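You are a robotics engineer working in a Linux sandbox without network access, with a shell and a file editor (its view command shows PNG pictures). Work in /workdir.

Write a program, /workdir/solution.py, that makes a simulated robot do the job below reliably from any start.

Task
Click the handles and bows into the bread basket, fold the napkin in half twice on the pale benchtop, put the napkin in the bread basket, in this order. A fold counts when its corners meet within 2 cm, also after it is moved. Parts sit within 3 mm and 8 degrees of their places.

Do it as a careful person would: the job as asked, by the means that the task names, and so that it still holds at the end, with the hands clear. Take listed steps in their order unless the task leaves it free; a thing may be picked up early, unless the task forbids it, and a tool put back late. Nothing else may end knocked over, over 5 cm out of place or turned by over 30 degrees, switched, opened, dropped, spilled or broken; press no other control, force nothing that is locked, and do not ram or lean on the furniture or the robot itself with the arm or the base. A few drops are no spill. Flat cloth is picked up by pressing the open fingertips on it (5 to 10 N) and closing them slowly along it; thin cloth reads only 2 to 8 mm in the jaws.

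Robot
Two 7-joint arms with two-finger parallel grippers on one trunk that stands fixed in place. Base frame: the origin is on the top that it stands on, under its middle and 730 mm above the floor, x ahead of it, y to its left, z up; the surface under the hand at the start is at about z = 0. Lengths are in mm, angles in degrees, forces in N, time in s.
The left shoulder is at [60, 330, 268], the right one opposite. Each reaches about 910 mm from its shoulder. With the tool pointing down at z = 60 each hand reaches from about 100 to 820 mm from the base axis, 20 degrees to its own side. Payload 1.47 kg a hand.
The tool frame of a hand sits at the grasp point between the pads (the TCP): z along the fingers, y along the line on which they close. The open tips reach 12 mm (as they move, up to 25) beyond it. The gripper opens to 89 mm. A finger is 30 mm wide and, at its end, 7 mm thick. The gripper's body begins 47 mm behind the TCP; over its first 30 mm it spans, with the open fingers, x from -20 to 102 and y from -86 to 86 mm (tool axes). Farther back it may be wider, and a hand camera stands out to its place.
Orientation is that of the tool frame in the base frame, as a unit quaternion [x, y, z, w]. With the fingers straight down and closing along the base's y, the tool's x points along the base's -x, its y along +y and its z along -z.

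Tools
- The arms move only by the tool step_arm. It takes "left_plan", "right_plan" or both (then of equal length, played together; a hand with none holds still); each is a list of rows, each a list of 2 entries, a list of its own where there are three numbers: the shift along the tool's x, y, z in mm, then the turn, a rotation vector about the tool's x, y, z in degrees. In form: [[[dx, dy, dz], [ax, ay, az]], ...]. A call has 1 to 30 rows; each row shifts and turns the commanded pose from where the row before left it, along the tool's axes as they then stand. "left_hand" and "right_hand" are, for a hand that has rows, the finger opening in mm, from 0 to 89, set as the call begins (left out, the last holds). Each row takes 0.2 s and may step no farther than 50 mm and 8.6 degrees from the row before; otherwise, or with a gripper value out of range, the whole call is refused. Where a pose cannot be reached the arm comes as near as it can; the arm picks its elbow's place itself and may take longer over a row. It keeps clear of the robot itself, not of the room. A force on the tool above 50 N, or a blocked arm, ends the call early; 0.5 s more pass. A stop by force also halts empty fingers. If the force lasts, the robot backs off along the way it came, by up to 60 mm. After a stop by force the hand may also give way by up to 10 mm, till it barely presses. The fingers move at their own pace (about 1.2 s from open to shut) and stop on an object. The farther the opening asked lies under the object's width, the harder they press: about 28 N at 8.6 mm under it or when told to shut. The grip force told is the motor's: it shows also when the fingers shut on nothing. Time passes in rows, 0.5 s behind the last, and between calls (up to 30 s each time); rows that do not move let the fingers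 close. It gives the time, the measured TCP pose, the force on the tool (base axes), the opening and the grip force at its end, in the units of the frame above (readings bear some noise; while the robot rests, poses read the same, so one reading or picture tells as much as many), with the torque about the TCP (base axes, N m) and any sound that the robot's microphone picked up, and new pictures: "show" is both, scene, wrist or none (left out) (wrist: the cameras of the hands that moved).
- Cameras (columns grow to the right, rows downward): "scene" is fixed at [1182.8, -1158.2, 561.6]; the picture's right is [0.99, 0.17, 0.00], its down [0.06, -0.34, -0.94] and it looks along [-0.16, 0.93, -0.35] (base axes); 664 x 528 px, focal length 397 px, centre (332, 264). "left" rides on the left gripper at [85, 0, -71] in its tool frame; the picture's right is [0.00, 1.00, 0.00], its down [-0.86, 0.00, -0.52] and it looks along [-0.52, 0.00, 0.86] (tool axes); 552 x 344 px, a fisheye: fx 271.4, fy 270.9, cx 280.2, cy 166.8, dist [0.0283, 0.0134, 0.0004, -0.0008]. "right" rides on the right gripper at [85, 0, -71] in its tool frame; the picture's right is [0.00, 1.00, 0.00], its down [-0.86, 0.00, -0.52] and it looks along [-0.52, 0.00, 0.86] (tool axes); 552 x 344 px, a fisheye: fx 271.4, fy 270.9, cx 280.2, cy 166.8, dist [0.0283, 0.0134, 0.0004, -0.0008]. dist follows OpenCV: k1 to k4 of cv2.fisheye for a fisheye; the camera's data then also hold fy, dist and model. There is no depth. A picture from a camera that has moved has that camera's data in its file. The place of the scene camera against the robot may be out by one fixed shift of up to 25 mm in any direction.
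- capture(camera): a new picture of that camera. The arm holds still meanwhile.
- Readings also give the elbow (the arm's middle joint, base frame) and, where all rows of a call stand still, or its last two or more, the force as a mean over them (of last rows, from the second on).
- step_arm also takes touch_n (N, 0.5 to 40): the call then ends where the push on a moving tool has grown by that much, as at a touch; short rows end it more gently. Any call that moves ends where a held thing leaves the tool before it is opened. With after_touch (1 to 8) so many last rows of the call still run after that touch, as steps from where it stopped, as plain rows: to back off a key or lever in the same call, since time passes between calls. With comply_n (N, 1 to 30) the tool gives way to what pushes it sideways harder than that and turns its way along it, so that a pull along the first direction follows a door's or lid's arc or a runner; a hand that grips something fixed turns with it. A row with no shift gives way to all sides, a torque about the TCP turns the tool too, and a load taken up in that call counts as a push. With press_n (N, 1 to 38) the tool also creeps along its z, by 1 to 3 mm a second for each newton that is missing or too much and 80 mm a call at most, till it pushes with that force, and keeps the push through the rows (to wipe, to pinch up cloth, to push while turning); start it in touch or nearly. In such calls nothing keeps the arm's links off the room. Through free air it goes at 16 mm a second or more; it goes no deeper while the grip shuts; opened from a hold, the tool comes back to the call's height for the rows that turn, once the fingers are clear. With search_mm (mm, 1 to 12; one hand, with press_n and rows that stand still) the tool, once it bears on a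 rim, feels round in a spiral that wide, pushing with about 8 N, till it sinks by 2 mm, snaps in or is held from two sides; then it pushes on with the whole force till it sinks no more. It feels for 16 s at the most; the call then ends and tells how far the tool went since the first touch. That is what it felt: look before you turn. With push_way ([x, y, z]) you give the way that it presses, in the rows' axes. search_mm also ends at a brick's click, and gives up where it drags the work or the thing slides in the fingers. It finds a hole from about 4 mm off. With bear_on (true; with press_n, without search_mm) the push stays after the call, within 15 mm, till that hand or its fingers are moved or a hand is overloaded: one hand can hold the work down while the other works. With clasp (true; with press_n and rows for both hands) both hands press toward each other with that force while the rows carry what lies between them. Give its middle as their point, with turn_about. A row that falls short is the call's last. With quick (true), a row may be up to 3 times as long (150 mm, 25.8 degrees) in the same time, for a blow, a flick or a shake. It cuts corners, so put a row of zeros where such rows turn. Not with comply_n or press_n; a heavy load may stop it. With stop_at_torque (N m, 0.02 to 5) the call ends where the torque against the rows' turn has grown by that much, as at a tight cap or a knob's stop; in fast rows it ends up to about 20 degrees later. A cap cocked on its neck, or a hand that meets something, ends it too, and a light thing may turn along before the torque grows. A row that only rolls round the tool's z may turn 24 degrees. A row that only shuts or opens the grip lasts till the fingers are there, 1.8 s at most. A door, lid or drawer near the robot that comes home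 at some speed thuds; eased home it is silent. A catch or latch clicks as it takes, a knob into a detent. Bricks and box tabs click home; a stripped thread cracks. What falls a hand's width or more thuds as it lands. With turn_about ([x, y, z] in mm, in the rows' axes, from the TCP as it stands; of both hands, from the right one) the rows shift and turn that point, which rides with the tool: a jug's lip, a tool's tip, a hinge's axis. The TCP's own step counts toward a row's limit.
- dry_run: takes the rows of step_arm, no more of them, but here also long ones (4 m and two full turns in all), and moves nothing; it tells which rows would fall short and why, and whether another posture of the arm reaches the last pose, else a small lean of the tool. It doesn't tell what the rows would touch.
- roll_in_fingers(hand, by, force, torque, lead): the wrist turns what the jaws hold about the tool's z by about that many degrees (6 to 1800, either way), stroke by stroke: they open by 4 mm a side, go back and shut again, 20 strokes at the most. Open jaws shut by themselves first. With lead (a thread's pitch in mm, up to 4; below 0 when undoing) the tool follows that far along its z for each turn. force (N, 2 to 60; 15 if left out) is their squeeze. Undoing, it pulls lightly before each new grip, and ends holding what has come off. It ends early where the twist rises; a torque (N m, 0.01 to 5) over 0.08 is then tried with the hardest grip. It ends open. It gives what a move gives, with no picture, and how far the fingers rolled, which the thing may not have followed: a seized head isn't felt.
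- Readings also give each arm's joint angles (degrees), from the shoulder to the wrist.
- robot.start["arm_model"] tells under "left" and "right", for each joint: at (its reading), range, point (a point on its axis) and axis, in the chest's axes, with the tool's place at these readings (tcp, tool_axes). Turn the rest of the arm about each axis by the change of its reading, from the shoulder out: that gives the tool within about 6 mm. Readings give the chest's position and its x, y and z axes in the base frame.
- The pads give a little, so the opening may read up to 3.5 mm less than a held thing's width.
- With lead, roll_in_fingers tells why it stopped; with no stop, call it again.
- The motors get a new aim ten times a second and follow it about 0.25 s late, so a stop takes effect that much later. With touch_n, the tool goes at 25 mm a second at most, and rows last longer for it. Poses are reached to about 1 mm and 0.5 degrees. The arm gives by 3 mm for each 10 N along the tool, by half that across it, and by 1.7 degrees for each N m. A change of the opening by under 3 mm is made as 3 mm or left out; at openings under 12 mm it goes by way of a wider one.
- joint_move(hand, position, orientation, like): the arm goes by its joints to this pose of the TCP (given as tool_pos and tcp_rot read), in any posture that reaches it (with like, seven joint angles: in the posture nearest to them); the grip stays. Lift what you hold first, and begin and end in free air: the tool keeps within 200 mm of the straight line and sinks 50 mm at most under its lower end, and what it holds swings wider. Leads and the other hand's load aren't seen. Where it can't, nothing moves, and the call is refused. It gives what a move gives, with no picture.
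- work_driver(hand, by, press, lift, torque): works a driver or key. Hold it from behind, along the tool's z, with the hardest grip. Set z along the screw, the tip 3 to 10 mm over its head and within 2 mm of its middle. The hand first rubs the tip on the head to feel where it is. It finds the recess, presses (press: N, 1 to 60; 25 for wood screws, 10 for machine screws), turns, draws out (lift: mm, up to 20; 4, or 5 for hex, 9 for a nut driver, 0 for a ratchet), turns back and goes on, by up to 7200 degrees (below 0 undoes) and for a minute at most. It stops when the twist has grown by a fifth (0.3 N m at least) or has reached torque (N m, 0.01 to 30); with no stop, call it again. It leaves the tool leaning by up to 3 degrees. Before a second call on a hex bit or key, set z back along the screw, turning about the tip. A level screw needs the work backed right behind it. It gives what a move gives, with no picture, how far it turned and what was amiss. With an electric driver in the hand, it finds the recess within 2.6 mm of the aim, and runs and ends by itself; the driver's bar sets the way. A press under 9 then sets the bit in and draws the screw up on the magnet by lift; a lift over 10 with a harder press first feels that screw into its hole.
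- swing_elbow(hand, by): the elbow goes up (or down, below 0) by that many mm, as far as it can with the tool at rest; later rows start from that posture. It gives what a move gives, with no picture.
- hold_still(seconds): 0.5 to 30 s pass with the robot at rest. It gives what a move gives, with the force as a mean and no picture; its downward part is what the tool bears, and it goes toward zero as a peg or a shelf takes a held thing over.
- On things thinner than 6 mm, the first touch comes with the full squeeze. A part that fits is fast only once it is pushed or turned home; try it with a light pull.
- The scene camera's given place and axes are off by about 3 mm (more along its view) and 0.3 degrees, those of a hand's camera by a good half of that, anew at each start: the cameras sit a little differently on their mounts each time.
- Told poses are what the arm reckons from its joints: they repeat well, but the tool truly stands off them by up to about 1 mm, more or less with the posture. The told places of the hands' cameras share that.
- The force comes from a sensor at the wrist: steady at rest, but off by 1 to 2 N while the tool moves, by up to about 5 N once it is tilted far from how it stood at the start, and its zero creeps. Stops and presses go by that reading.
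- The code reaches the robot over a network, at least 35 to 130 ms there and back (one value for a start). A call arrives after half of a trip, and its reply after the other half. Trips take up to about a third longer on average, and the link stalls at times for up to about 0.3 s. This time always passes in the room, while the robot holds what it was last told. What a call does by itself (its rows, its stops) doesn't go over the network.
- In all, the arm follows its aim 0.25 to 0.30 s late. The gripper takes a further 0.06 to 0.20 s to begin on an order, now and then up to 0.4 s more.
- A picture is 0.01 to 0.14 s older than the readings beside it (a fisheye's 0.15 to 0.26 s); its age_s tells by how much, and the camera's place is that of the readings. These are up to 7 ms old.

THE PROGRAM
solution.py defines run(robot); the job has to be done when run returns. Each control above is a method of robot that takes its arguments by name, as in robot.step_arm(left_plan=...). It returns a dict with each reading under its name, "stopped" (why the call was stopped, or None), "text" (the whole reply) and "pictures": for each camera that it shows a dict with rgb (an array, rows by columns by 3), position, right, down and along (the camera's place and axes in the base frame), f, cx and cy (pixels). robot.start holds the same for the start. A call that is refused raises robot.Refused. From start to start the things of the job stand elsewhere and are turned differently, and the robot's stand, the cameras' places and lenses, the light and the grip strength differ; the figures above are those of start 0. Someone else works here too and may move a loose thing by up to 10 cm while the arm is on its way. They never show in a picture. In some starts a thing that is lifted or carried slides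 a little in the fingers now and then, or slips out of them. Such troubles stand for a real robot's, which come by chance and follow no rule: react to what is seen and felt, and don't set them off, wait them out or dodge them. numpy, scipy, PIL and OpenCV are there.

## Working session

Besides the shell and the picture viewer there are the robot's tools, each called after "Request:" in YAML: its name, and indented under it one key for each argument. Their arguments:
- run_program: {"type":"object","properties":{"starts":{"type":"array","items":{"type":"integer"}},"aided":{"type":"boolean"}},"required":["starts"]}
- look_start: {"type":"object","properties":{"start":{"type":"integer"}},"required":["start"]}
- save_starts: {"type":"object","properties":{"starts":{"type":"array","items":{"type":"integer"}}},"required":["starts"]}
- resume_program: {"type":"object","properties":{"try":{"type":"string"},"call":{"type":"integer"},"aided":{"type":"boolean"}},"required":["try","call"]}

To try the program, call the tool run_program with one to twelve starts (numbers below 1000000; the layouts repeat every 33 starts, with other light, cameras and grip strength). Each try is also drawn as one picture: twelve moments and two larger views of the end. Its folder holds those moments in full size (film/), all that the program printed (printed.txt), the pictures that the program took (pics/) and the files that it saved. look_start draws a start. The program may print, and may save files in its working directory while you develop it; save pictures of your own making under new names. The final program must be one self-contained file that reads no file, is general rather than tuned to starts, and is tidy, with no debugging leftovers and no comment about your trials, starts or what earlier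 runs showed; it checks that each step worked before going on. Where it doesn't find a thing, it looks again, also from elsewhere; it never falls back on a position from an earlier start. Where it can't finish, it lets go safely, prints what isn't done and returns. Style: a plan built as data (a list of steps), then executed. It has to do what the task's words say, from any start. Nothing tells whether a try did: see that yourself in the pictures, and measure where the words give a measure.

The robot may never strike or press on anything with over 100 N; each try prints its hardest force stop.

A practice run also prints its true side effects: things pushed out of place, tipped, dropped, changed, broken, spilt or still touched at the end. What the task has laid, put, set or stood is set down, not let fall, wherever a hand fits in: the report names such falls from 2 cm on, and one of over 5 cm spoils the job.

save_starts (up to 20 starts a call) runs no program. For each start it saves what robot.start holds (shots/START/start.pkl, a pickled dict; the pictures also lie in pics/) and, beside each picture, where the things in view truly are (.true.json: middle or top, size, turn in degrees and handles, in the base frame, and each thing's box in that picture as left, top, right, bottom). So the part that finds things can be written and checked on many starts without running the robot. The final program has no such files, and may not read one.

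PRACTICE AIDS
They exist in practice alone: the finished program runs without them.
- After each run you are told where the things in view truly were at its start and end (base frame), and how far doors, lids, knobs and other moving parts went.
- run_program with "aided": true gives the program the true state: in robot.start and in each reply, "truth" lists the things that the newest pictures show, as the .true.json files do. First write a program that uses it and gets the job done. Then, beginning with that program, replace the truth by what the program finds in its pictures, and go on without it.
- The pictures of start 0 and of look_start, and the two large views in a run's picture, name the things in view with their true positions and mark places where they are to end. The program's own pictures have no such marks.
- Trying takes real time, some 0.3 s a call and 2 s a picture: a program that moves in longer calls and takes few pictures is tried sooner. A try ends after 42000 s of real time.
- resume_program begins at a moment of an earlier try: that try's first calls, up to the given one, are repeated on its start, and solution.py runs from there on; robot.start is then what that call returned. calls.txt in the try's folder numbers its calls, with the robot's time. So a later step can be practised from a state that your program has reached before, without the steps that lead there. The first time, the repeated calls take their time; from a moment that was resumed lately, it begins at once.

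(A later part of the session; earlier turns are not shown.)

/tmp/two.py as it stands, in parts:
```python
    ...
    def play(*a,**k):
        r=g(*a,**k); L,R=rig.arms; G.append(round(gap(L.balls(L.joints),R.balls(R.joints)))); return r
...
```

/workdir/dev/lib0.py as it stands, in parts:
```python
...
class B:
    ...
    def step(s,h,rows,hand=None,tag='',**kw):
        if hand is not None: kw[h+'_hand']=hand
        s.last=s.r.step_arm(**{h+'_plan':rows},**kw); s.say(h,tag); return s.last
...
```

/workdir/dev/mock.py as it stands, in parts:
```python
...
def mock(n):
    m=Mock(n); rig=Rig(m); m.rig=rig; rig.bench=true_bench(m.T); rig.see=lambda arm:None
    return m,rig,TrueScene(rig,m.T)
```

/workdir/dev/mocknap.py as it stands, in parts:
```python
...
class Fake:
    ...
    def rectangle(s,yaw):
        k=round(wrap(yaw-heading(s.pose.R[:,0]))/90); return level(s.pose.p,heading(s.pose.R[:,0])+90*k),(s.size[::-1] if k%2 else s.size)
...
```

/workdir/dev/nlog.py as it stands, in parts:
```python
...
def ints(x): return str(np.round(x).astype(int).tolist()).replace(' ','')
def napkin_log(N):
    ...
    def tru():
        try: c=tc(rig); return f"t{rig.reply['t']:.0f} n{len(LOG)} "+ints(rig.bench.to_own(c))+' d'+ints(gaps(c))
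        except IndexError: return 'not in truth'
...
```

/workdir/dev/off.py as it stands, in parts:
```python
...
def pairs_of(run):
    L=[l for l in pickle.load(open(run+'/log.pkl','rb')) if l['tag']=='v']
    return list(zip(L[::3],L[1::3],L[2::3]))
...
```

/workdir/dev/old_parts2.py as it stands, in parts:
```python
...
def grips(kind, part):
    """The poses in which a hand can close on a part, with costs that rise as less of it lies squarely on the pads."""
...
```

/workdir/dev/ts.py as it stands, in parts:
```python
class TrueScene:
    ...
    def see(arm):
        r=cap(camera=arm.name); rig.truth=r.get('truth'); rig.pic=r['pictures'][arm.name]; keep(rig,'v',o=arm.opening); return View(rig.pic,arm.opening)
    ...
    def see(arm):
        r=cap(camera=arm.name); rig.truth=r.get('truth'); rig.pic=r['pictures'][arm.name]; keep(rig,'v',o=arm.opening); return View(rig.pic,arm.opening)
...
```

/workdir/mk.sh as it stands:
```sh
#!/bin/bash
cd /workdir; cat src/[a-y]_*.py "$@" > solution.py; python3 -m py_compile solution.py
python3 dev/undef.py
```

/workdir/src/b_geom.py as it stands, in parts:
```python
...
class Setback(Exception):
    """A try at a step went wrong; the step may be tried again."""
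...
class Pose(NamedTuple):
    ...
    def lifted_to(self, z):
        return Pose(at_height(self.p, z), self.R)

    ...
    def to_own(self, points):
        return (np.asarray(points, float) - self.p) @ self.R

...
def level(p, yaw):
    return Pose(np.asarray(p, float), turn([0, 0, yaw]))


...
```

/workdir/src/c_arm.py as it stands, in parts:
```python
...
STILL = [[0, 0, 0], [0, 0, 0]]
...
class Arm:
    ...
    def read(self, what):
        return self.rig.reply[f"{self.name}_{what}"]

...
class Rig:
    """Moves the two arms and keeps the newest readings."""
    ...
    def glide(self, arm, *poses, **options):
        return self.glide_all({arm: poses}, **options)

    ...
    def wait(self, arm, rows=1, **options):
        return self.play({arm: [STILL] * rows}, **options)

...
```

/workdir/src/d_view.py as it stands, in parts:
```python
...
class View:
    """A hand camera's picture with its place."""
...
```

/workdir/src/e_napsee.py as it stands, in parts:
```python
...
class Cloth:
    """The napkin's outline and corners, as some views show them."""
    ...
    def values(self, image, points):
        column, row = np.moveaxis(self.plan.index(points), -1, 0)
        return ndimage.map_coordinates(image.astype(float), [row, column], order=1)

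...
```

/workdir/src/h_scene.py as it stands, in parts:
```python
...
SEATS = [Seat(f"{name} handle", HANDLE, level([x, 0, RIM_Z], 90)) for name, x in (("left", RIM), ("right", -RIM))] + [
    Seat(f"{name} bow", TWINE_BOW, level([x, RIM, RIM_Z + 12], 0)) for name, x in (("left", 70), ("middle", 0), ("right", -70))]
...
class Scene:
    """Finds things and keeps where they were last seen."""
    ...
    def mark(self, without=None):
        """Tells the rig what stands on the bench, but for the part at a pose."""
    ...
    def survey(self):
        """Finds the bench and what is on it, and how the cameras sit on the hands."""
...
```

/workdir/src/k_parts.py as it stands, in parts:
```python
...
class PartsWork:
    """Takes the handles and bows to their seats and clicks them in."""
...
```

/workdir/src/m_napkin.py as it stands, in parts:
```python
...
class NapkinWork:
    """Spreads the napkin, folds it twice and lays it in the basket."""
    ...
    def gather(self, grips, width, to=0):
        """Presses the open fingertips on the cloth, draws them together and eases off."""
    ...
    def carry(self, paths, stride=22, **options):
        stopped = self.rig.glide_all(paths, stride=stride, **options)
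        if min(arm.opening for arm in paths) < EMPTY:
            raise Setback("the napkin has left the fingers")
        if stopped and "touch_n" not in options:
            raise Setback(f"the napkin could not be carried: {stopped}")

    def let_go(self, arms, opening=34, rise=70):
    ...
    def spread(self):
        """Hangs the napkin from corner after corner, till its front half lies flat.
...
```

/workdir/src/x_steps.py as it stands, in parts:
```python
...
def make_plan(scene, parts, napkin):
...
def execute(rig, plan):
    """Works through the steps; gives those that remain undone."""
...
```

```bash
cd /workdir && cat >> dev/nlog.py <<'EOF'
    def snap(tag,arm):
        rig.see(arm); print('   '+tag,tru())
    def lay(paths,pause):
        N.carry({arm: path[:pause] for arm, path in paths.items()}, stride=15)
        rig.play({arm: [STILL] * 3 for arm in paths}); snap('hanging',list(paths)[0])
        N.carry({arm: path[pause:] for arm, path in paths.items()}, stride=15); snap('landed',list(paths)[0])
        N.let_go(list(paths))
    N.lay=lay
class TimeUp(Exception): pass
def limit(rig,t):
    call=rig.call
    def c(control,**a):
        if rig.reply['t']>t: raise TimeUp()
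        return call(control,**a)
    rig.call=c
def lead(N):
    def both(grips):
        rig=N.rig; A,B=sorted(grips,key=lambda a:rig.bench.to_own(grips[a].p)[1])
        N.gather(grips,40,to=14)
        rig.play({B:[STILL]*4},press_n=7); rig.wait(B,1,opening=0,press_n=7); rig.glide(B,grips[B].lifted_to(44),stride=8)
        N.gather({A:grips[A]},44); print('   lead',B.opening)
    N.pinch_both_layers=both
def lenient(step):
    def check():
        try: step.check()
        except Setback as e:
            print('  check:',e)
            if 'measures' in str(e) and step.goal.endswith('half') and max(N_.cloth.rectangle(N_.scene.yaw)[1]-[340,195])>0: raise
    return step._replace(check=check)
EOF
cat > dev/g5.py <<'EOF'
@logged
def run(robot):
    global N_
    rig=Rig(robot); sc=Scene(rig); W=PartsWork(sc); N=N_=NapkinWork(sc); napkin_log(N); TAG[0]='survey'; sc.survey(); TAG[0]='v'
    sc.filled=list(SEATS); sc.racked=[]; sc.mark(); limit(rig,820)
    v=int(round(abs(robot.start['left_tool_pos'][0])*10))%3==0; print('lead' if v else 'both',ints(rig.bench.to_own([a.base for a in rig.arms])))
    if v: lead(N)
    plan=make_plan(sc,W,N)[6:]; plan=plan[:1]+[lenient(s) for s in plan[1:]]
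    while not execute(rig,plan) and rig.reply['t']<600: print('AGAIN')
EOF
./mk.sh dev/dbg.py dev/plog.py dev/ts.py dev/nlog.py dev/g5.py
cat > /tmp/mk2.py <<'EOF'
import sys,time
exec(open('/workdir/dev/mock.py').read())
# spread with recorded pictures, mock arms
for run,n in (('057_start17',17),('057_start2',2),('057_start4',4),('057_start14',14),('057_start18',18),('057_start20',20)):
    if not os.path.exists('runs/'+run+'/log.pkl'): continue
    m,rig,scene=mock(n); N=NapkinWork(scene); T=pairs_of('runs/'+run); it=iter(T[:2]+[None]); print(run,len(T))
    def look(*a):
        ls=next(it)
        if ls is None: raise Setback('end')
        vs=[View(l['pic'],l.get('o',0)) for l in ls]; N.cloth=Cloth(vs,level(scene.napkin_at,scene.yaw)); return vs
    N.look=look; tp=N.take_pair
    def ltp(*a,**k):
        h=tp(*a,**k); print('   pair',round(h.span),list(h.facings.values())); return h
    N.take_pair=ltp; do=N.draw_out
    def ldo(e): print('   draw'); return do(e)
    N.draw_out=ldo
    t=time.process_time()
    try: N.spread(); print('  spread',N.hem is not None)
    except Setback as e: print('  ',e)
    print('  cpu %.1f'%(time.process_time()-t),'sim',round(m.s['t']))
EOF
ls runs | grep 057; python3 /tmp/mk2.py
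```

```text
UNDEFINED N_ check 2307
UNDEFINED N_ check 2307
checked
057_start13
057_start14
057_start17
057_start18
057_start2
057_start20
057_start4
057_start17 10
   pair 149 [-180, -90]
   pair 185 [180, -90]
   end
  cpu 8.0 sim 77
057_start2 22
   pair 147 [-270, 90]
   pair 246 [0, 180]
   end
  cpu 7.6 sim 68
057_start4 12
   pair 250 [0, 90]
   pair 223 [180, 180]
   end
  cpu 6.7 sim 69
057_start14 7
   draw
   pair 243 [-180, 90]
   end
  cpu 7.3 sim 44
057_start18 23
   draw
   pair 232 [180, -180]
   end
  cpu 6.2 sim 42
057_start20 19
   pair 139 [-90, 0]
   pair 240 [0, 90]
   end
  cpu 7.7 sim 68
```

Request:
run_program:
  starts: [99,103,142,149,101,113,117,119,104,118,106,129]
  aided: true

```text
start 99: the program ran to its end; ended at 823 s after 436 calls; force stops 0; side effects: none; picture: runs/116_start99/film.png
truly, at the start (base frame, mm): rope handle middle [727.0, -399.0, 44.0], turned 127.0 degrees; rope handle middle [697.0, -359.0, 44.0], turned 127.0 degrees; twine bow middle [600.0, -175.0, 10.0], turned -1.0 degrees; twine bow middle [540.0, -291.0, 14.0], turned -55.0 degrees; twine bow middle [633.0, -356.0, 19.0], turned -54.0 degrees; napkin middle [361.0, -149.0, 13.0], its own corners [[512.0, -134.0, 2.0], [431.0, -145.0, 1.0], [192.0, -148.0, 1.0], [344.0, -217.0, 1.0]], 29% lying open; pale benchtop top [276.0, -247.0, 0.0], turned 135.0 degrees; bread basket top [187.0, 103.0, 5.0], turned 135.0 degrees; bread basket middle [187.0, 103.0, 23.0], turned 135.0 degrees; wound flower pot middle [283.0, -657.0, 38.0], turned 135.0 degrees; handle board middle [661.0, -311.0, 11.0], turned 127.0 degrees
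truly, at the end (base frame, mm): rope handle middle [732.0, -410.0, 44.0], turned 124.0 degrees; rope handle middle [705.0, -368.0, 44.0], turned 124.0 degrees; twine bow middle [618.0, -177.0, 9.0], turned 22.0 degrees; twine bow middle [540.0, -291.0, 14.0], turned -55.0 degrees; twine bow middle [641.0, -360.0, 19.0], turned -57.0 degrees; napkin middle [363.0, -7.0, 15.0], its own corners [[398.0, 87.0, 24.0], [246.0, -29.0, 18.0], [314.0, 22.0, 14.0], [470.0, -88.0, 1.0]], 28% lying open; pale benchtop top [276.0, -247.0, 0.0], turned 135.0 degrees; bread basket top [187.0, 103.0, 5.0], turned 135.0 degrees; handle board middle [671.0, -318.0, 11.0], turned 124.0 degrees; lantern foot middle [389.0, -764.0, 83.0], turned 135.0 degrees; wound flower pot middle [283.0, -657.0, 38.0], turned 135.0 degrees; bread basket middle [187.0, 103.0, 23.0], turned 135.0 degrees; dyed twine ball middle [432.0, -891.0, 34.0], turned -5.0 degrees

start 103: the program ran to its end; ended at 823 s after 459 calls; force stops 0; side effects: none; picture: runs/116_start103/film.png
truly, at the start (base frame, mm): rope handle middle [411.0, -567.0, 44.0], turned 91.0 degrees; rope handle middle [409.0, -517.0, 44.0], turned 91.0 degrees; twine bow middle [339.0, -362.0, 17.0], turned -45.0 degrees; twine bow middle [473.0, -417.0, 19.0], turned -103.0 degrees; twine bow middle [445.0, -322.0, 19.0], turned -47.0 degrees; napkin middle [241.0, -151.0, 15.0], its own corners [[370.0, -219.0, 1.0], [311.0, -204.0, 1.0], [131.0, -47.0, 1.0], [212.0, -187.0, 7.0]], 24% lying open; pale benchtop top [170.0, -120.0, 0.0], turned 90.0 degrees; bread basket top [355.0, 190.0, 5.0], turned 90.0 degrees; bread basket middle [355.0, 190.0, 23.0], turned 90.0 degrees
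truly, at the end (base frame, mm): rope handle middle [411.0, -567.0, 44.0], turned 91.0 degrees; rope handle middle [409.0, -517.0, 44.0], turned 91.0 degrees; twine bow middle [339.0, -362.0, 17.0], turned -45.0 degrees; twine bow middle [473.0, -417.0, 19.0], turned -103.0 degrees; twine bow middle [445.0, -322.0, 19.0], turned -47.0 degrees; napkin middle [458.0, -113.0, 3.0], its own corners [[533.0, 50.0, 2.0], [528.0, 42.0, 1.0], [523.0, -273.0, 1.0], [527.0, -264.0, 8.0]], 50% lying open; pale benchtop top [170.0, -120.0, 0.0], turned 90.0 degrees; bread basket top [355.0, 190.0, 5.0], turned 90.0 degrees; bread basket middle [355.0, 190.0, 23.0], turned 90.0 degrees

start 142: the program ran to its end; ended at 560 s after 320 calls; force stops 0; side effects: none; picture: runs/116_start142/film.png
truly, at the start (base frame, mm): rope handle middle [712.0, -369.0, 44.0], turned 126.0 degrees; rope handle middle [682.0, -328.0, 44.0], turned 126.0 degrees; twine bow middle [528.0, -258.0, 14.0], turned -60.0 degrees; twine bow middle [568.0, -307.0, 14.0], turned -87.0 degrees; twine bow middle [677.0, -271.0, 24.0], turned 39.0 degrees; napkin middle [362.0, -197.0, 12.0], its own corners [[487.0, -123.0, 1.0], [428.0, -176.0, 1.0], [213.0, -252.0, 1.0], [396.0, -248.0, 1.0]], 27% lying open; pale benchtop top [276.0, -247.0, 0.0], turned 135.0 degrees; bread basket top [187.0, 103.0, 5.0], turned 135.0 degrees; bread basket middle [187.0, 103.0, 23.0], turned 135.0 degrees; handle board middle [647.0, -279.0, 11.0], turned 126.0 degrees
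truly, at the end (base frame, mm): rope handle middle [712.0, -369.0, 44.0], turned 126.0 degrees; rope handle middle [682.0, -328.0, 44.0], turned 126.0 degrees; twine bow middle [528.0, -258.0, 14.0], turned -60.0 degrees; twine bow middle [568.0, -307.0, 14.0], turned -87.0 degrees; twine bow middle [677.0, -271.0, 24.0], turned 39.0 degrees; napkin middle [202.0, 95.0, 15.0], its own corners [[241.0, 164.0, 13.0], [229.0, 182.0, 8.0], [209.0, 165.0, 18.0], [207.0, 186.0, 22.0]], 22% lying open; pale benchtop top [276.0, -247.0, 0.0], turned 135.0 degrees; bread basket top [187.0, 103.0, 5.0], turned 135.0 degrees; bread basket middle [187.0, 103.0, 23.0], turned 135.0 degrees; lantern foot middle [389.0, -764.0, 83.0], turned 135.0 degrees; handle board middle [647.0, -279.0, 11.0], turned 126.0 degrees; wound flower pot middle [283.0, -657.0, 38.0], turned 135.0 degrees; dyed twine ball middle [432.0, -891.0, 34.0], turned -5.0 degrees

start 149: the program ran to its end; ended at 587 s after 328 calls; force stops 0; side effects: none; picture: runs/116_start149/film.png
truly, at the start (base frame, mm): rope handle middle [399.0, -200.0, 44.0], turned 99.0 degrees; rope handle middle [392.0, -151.0, 44.0], turned 99.0 degrees; twine bow middle [305.0, 10.0, 19.0], turned 176.0 degrees; twine bow middle [409.0, -37.0, 25.0], turned 99.0 degrees; twine bow middle [418.0, 35.0, 19.0], turned 180.0 degrees; napkin middle [253.0, 190.0, 14.0], its own corners [[396.0, 155.0, 1.0], [322.0, 159.0, 1.0], [102.0, 259.0, 1.0], [259.0, 126.0, 1.0]], 31% lying open; pale benchtop top [120.0, 230.0, 0.0], turned 90.0 degrees; bread basket top [305.0, 540.0, 5.0], turned 90.0 degrees; handle board middle [382.0, -92.0, 11.0], turned 99.0 degrees; bread basket middle [305.0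, 540.0, 23.0], turned 90.0 degrees
truly, at the end (base frame, mm): rope handle middle [399.0, -200.0, 44.0], turned 99.0 degrees; rope handle middle [392.0, -151.0, 44.0], turned 99.0 degrees; twine bow middle [409.0, -37.0, 25.0], turned 99.0 degrees; napkin middle [286.0, 520.0, 10.0], its own corners [[354.0, 600.0, 8.0], [356.0, 594.0, 8.0], [357.0, 597.0, 6.0], [355.0, 600.0, 11.0]], 23% lying open; pale benchtop top [120.0, 230.0, 0.0], turned 90.0 degrees; bread basket top [305.0, 540.0, 5.0], turned 90.0 degrees; bread basket middle [305.0, 540.0, 23.0], turned 90.0 degrees

start 101: the program ran to its end; ended at 525 s after 312 calls; force stops 0; side effects: none; picture: runs/116_start101/film.png
truly, at the start (base frame, mm): rope handle middle [731.0, -372.0, 44.0], turned 126.0 degrees; rope handle middle [702.0, -332.0, 44.0], turned 126.0 degrees; twine bow middle [543.0, -222.0, 19.0], turned 71.0 degrees; twine bow middle [665.0, -223.0, 25.0], turned 126.0 degrees; twine bow middle [607.0, -159.0, 11.0], turned -169.0 degrees; napkin middle [341.0, -246.0, 12.0], its own corners [[486.0, -210.0, 1.0], [416.0, -236.0, 1.0], [180.0, -270.0, 1.0], [381.0, -323.0, 1.0]], 30% lying open; pale benchtop top [276.0, -247.0, 0.0], turned 135.0 degrees; bread basket top [187.0, 103.0, 5.0], turned 135.0 degrees; wound flower pot middle [283.0, -657.0, 38.0], turned 135.0 degrees; handle board middle [666.0, -284.0, 11.0], turned 126.0 degrees; bread basket middle [187.0, 103.0, 23.0], turned 135.0 degrees; lantern foot middle [389.0, -764.0, 83.0], turned 135.0 degrees
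truly, at the end (base frame, mm): rope handle middle [731.0, -372.0, 44.0], turned 126.0 degrees; rope handle middle [702.0, -332.0, 44.0], turned 126.0 degrees; twine bow middle [543.0, -222.0, 19.0], turned 71.0 degrees; twine bow middle [665.0, -223.0, 25.0], turned 126.0 degrees; twine bow middle [607.0, -161.0, 11.0], turned -155.0 degrees; napkin middle [187.0, 92.0, 12.0], its own corners [[217.0, 208.0, 6.0], [127.0, 185.0, 6.0], [178.0, 192.0, 9.0], [231.0, 141.0, 7.0]], 30% lying open; pale benchtop top [276.0, -247.0, 0.0], turned 135.0 degrees; bread basket top [187.0, 103.0, 5.0], turned 135.0 degrees; bread basket middle [187.0, 103.0, 23.0], turned 135.0 degrees; lantern foot middle [389.0, -764.0, 83.0], turned 135.0 degrees; handle board middle [666.0, -284.0, 11.0], turned 126.0 degrees; wound flower pot middle [283.0, -657.0, 38.0], turned 135.0 degrees; dyed twine ball middle [432.0, -891.0, 34.0], turned -5.0 degrees

start 113: the program ran to its end; ended at 821 s after 455 calls; force stops 0; side effects: none; picture: runs/116_start113/film.png
truly, at the start (base frame, mm): rope handle middle [344.0, -665.0, 44.0], turned 103.0 degrees; rope handle middle [333.0, -616.0, 44.0], turned 103.0 degrees; twine bow middle [238.0, -565.0, 14.0], turned -91.0 degrees; twine bow middle [249.0, -427.0, 10.0], turned -38.0 degrees; twine bow middle [326.0, -432.0, 19.0], turned 169.0 degrees; napkin middle [72.0, -180.0, 13.0], its own corners [[213.0, -233.0, 9.0], [148.0, -230.0, 1.0], [-28.0, -67.0, 1.0], [51.0, -247.0, 1.0]], 30% lying open; pale benchtop top [70.0, -220.0, 0.0], turned 90.0 degrees; bread basket top [255.0, 90.0, 5.0], turned 90.0 degrees; lantern foot middle [-215.0, -665.0, 83.0], turned 90.0 degrees; bread basket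 middle [255.0, 90.0, 23.0], turned 90.0 degrees; handle board middle [319.0, -558.0, 11.0], turned 103.0 degrees; dyed twine ball middle [-275.0, -785.0, 34.0], turned -50.0 degrees; wound flower pot middle [-215.0, -515.0, 38.0], turned 90.0 degrees
truly, at the end (base frame, mm): rope handle middle [344.0, -665.0, 44.0], turned 103.0 degrees; rope handle middle [333.0, -616.0, 44.0], turned 103.0 degrees; twine bow middle [238.0, -565.0, 14.0], turned -91.0 degrees; twine bow middle [249.0, -427.0, 10.0], turned -38.0 degrees; twine bow middle [326.0, -432.0, 19.0], turned 169.0 degrees; napkin middle [279.0, -224.0, 3.0], its own corners [[445.0, -299.0, 12.0], [407.0, -56.0, 1.0], [119.0, -107.0, 4.0], [184.0, -352.0, 23.0]], 81% lying open; pale benchtop top [70.0, -220.0, 0.0], turned 90.0 degrees; bread basket top [254.0, 91.0, 5.0], turned 90.0 degrees; handle board middle [319.0, -558.0, 11.0], turned 103.0 degrees; bread basket middle [254.0, 91.0, 23.0], turned 90.0 degrees

start 117: the program ran to its end; ended at 820 s after 441 calls; force stops 0; side effects: bb cloth is still touched; picture: runs/116_start117/film.png
truly, at the start (base frame, mm): rope handle middle [329.0, -607.0, 44.0], turned 88.0 degrees; rope handle middle [331.0, -557.0, 44.0], turned 88.0 degrees; twine bow middle [379.0, -370.0, 19.0], turned 17.0 degrees; twine bow middle [310.0, -363.0, 19.0], turned 42.0 degrees; napkin middle [131.0, -168.0, 16.0], its own corners [[253.0, -235.0, 1.0], [198.0, -221.0, 1.0], [-18.0, -93.0, 1.0], [117.0, -207.0, 9.0]], 26% lying open; pale benchtop top [120.0, -170.0, 0.0], turned 90.0 degrees; bread basket top [305.0, 140.0, 5.0], turned 90.0 degrees; lantern foot middle [-165.0, -615.0, 83.0], turned 90.0 degrees; bread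 basket middle [305.0, 140.0, 23.0], turned 90.0 degrees; dyed twine ball middle [-225.0, -735.0, 34.0], turned -50.0 degrees; wound flower pot middle [-165.0, -465.0, 38.0], turned 90.0 degrees; handle board middle [333.0, -497.0, 11.0], turned 88.0 degrees
truly, at the end (base frame, mm): rope handle middle [329.0, -607.0, 44.0], turned 88.0 degrees; rope handle middle [331.0, -557.0, 44.0], turned 88.0 degrees; twine bow middle [326.0, -526.0, 19.0], turned 7.0 degrees; twine bow middle [356.0, -369.0, 14.0], turned 16.0 degrees; twine bow middle [311.0, -358.0, 15.0], turned 37.0 degrees; napkin middle [396.0, -310.0, 9.0], its own corners [[364.0, -254.0, 3.0], [476.0, -393.0, 27.0], [268.0, -338.0, 3.0], [401.0, -323.0, 4.0]], 32% lying open; pale benchtop top [120.0, -170.0, 0.0], turned 90.0 degrees; bread basket top [305.0, 140.0, 5.0], turned 90.0 degrees; handle board middle [333.0, -497.0, 11.0], turned 88.0 degrees; gear board middle [75.0, -480.0, -335.0], turned 90.0 degrees; wound flower pot middle [-165.0, -465.0, 38.0], turned 90.0 degrees

start 119: the program ran to its end; ended at 821 s after 421 calls; force stops 0; side effects: none; picture: runs/116_start119/film.png
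truly, at the start (base frame, mm): rope handle middle [370.0, -499.0, 44.0], turned 86.0 degrees; rope handle middle [374.0, -449.0, 44.0], turned 86.0 degrees; twine bow middle [415.0, -258.0, 16.0], turned -160.0 degrees; twine bow middle [417.0, -341.0, 25.0], turned 86.0 degrees; twine bow middle [346.0, -246.0, 10.0], turned -64.0 degrees; napkin middle [241.0, -78.0, 14.0], its own corners [[370.0, -173.0, 1.0], [303.0, -131.0, 1.0], [110.0, 34.0, 1.0], [184.0, -138.0, 1.0]], 29% lying open; pale benchtop top [120.0, -70.0, 0.0], turned 90.0 degrees; bread basket top [305.0, 240.0, 5.0], turned 90.0 degrees; handle board middle [378.0, -389.0, 11.0], turned 86.0 degrees; bread basket middle [305.0, 240.0, 23.0], turned 90.0 degrees
truly, at the end (base frame, mm): rope handle middle [370.0, -499.0, 44.0], turned 86.0 degrees; rope handle middle [374.0, -449.0, 44.0], turned 86.0 degrees; twine bow middle [393.0, -241.0, 14.0], turned 176.0 degrees; twine bow middle [417.0, -341.0, 25.0], turned 86.0 degrees; twine bow middle [340.0, -242.0, 10.0], turned -34.0 degrees; napkin middle [345.0, -70.0, 1.0], its own corners [[497.0, -224.0, 1.0], [500.0, 85.0, 1.0], [234.0, 85.0, 10.0], [223.0, -206.0, 7.0]], 91% lying open; pale benchtop top [120.0, -70.0, 0.0], turned 90.0 degrees; bread basket top [305.0, 240.0, 5.0], turned 90.0 degrees; bread basket middle [305.0, 240.0, 23.0], turned 90.0 degrees; handle board middle [378.0, -389.0, 11.0], turned 86.0 degrees

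start 104: the program ran to its end; ended at 781 s after 436 calls; force stops 0; side effects: none; picture: runs/116_start104/film.png
truly, at the start (base frame, mm): rope handle middle [756.0, -327.0, 44.0], turned 148.0 degrees; rope handle middle [714.0, -301.0, 44.0], turned 148.0 degrees; twine bow middle [640.0, -296.0, 25.0], turned 148.0 degrees; twine bow middle [671.0, -198.0, 12.0], turned 129.0 degrees; twine bow middle [537.0, -285.0, 14.0], turned -66.0 degrees; napkin middle [322.0, -216.0, 16.0], its own corners [[452.0, -192.0, 1.0], [385.0, -209.0, 1.0], [161.0, -236.0, 2.0], [360.0, -260.0, 1.0]], 27% lying open; pale benchtop top [276.0, -247.0, 0.0], turned 135.0 degrees; bread basket top [187.0, 103.0, 5.0], turned 135.0 degrees; wound flower pot middle [283.0, -657.0, 38.0], turned 135.0 degrees; lantern foot middle [389.0, -764.0, 83.0], turned 135.0 degrees; handle board middle [663.0, -269.0, 11.0], turned 148.0 degrees; bread basket middle [187.0, 103.0, 23.0], turned 135.0 degrees
truly, at the end (base frame, mm): rope handle middle [756.0, -327.0, 44.0], turned 148.0 degrees; rope handle middle [714.0, -301.0, 44.0], turned 148.0 degrees; twine bow middle [640.0, -296.0, 25.0], turned 148.0 degrees; twine bow middle [671.0, -198.0, 12.0], turned 129.0 degrees; twine bow middle [537.0, -285.0, 14.0], turned -66.0 degrees; napkin middle [184.0, 87.0, 9.0], its own corners [[192.0, 193.0, 6.0], [188.0, 193.0, 10.0], [184.0, 189.0, 21.0], [178.0, 186.0, 12.0]], 25% lying open; pale benchtop top [276.0, -247.0, 0.0], turned 135.0 degrees; bread basket top [184.0, 107.0, 5.0], turned 134.0 degrees; bread basket middle [184.0, 107.0, 23.0], turned 134.0 degrees

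start 118: the program ran to its end; ended at 822 s after 429 calls; force stops 1, the hardest at 86 N; side effects: bb cloth is still touched; picture: runs/116_start118/film.png
truly, at the start (base frame, mm): rope handle middle [322.0, -180.0, 44.0], turned 78.0 degrees; rope handle middle [333.0, -131.0, 44.0], turned 78.0 degrees; twine bow middle [301.0, 17.0, 14.0], turned -92.0 degrees; twine bow middle [361.0, -110.0, 19.0], turned 147.0 degrees; twine bow middle [421.0, -29.0, 16.0], turned 45.0 degrees; napkin middle [229.0, 179.0, 15.0], its own corners [[383.0, 175.0, 1.0], [291.0, 179.0, 1.0], [80.0, 221.0, 1.0], [237.0, 121.0, 1.0]], 27% lying open; pale benchtop top [120.0, 230.0, 0.0], turned 90.0 degrees; bread basket top [305.0, 540.0, 5.0], turned 90.0 degrees; handle board middle [345.0, -72.0, 11.0], turned 78.0 degrees; bread basket middle [305.0, 540.0, 23.0], turned 90.0 degrees
truly, at the end (base frame, mm): rope handle middle [322.0, -180.0, 44.0], turned 78.0 degrees; rope handle middle [333.0, -131.0, 44.0], turned 78.0 degrees; twine bow middle [301.0, 17.0, 14.0], turned -92.0 degrees; twine bow middle [361.0, -110.0, 19.0], turned 147.0 degrees; twine bow middle [421.0, -29.0, 16.0], turned 45.0 degrees; napkin middle [350.0, 215.0, 32.0], its own corners [[483.0, 368.0, 4.0], [475.0, 61.0, 7.0], [295.0, 109.0, 91.0], [301.0, 356.0, 53.0]], 60% lying open; pale benchtop top [120.0, 230.0, 0.0], turned 90.0 degrees; bread basket top [305.0, 540.0, 5.0], turned 90.0 degrees; bread basket middle [305.0, 540.0, 23.0], turned 90.0 degrees; handle board middle [345.0, -72.0, 11.0], turned 78.0 degrees

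start 106: the program ran to its end; ended at 581 s after 348 calls; force stops 0; side effects: none; picture: runs/116_start106/film.png
truly, at the start (base frame, mm): rope handle middle [721.0, -382.0, 44.0], turned 132.0 degrees; rope handle middle [687.0, -345.0, 44.0], turned 132.0 degrees; twine bow middle [609.0, -350.0, 19.0], turned 145.0 degrees; twine bow middle [604.0, -179.0, 19.0], turned 117.0 degrees; twine bow middle [693.0, -240.0, 10.0], turned -51.0 degrees; napkin middle [346.0, -124.0, 12.0], its own corners [[492.0, -112.0, 3.0], [425.0, -129.0, 1.0], [180.0, -153.0, 1.0], [352.0, -189.0, 1.0]], 26% lying open; pale benchtop top [276.0, -247.0, 0.0], turned 135.0 degrees; bread basket top [187.0, 103.0, 5.0], turned 135.0 degrees; handle board middle [647.0, -301.0, 11.0], turned 132.0 degrees; wound flower pot middle [283.0, -657.0, 38.0], turned 135.0 degrees; bread basket middle [187.0, 103.0, 23.0], turned 135.0 degrees
truly, at the end (base frame, mm): rope handle middle [721.0, -382.0, 44.0], turned 132.0 degrees; rope handle middle [687.0, -345.0, 44.0], turned 132.0 degrees; twine bow middle [609.0, -350.0, 19.0], turned 145.0 degrees; twine bow middle [604.0, -179.0, 19.0], turned 117.0 degrees; twine bow middle [693.0, -240.0, 10.0], turned -51.0 degrees; napkin middle [178.0, 84.0, 11.0], its own corners [[193.0, 186.0, 7.0], [158.0, 187.0, 6.0], [158.0, 189.0, 6.0], [201.0, 180.0, 6.0]], 25% lying open; pale benchtop top [276.0, -247.0, 0.0], turned 135.0 degrees; bread basket top [183.0, 107.0, 5.0], turned 134.0 degrees; bread basket middle [183.0, 107.0, 23.0], turned 134.0 degrees; lantern foot middle [389.0, -764.0, 83.0], turned 135.0 degrees; handle board middle [647.0, -301.0, 11.0], turned 132.0 degrees; wound flower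 pot middle [283.0, -657.0, 38.0], turned 135.0 degrees; dyed twine ball middle [432.0, -891.0, 34.0], turned -5.0 degrees

start 129: the program ran to its end; ended at 656 s after 361 calls; force stops 0; side effects: bb cloth is still touched; picture: runs/116_start129/film.png
truly, at the start (base frame, mm): rope handle middle [318.0, -665.0, 44.0], turned 88.0 degrees; rope handle middle [319.0, -615.0, 44.0], turned 88.0 degrees; twine bow middle [256.0, -505.0, 19.0], turned 71.0 degrees; twine bow middle [415.0, -560.0, 14.0], turned 88.0 degrees; twine bow middle [363.0, -435.0, 19.0], turned -168.0 degrees; napkin middle [89.0, -167.0, 14.0], its own corners [[225.0, -218.0, 1.0], [154.0, -207.0, 1.0], [-45.0, -77.0, 1.0], [87.0, -229.0, 1.0]], 26% lying open; pale benchtop top [70.0, -220.0, 0.0], turned 90.0 degrees; bread basket top [255.0, 90.0, 5.0], turned 90.0 degrees; handle board middle [321.0, -555.0, 11.0], turned 88.0 degrees; bread basket middle [255.0, 90.0, 23.0], turned 90.0 degrees
truly, at the end (base frame, mm): twine bow middle [256.0, -505.0, 19.0], turned 71.0 degrees; twine bow middle [363.0, -435.0, 19.0], turned -168.0 degrees; napkin middle [216.0, -194.0, 6.0], its own corners [[164.0, -359.0, 2.0], [159.0, -94.0, 16.0], [323.0, -36.0, 32.0], [370.0, -316.0, 1.0]], 66% lying open; pale benchtop top [70.0, -220.0, 0.0], turned 90.0 degrees; bread basket top [255.0, 90.0, 5.0], turned 90.0 degrees; bread basket middle [255.0, 90.0, 23.0], turned 90.0 degrees; handle board middle [321.0, -555.0, 11.0], turned 88.0 degrees
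```

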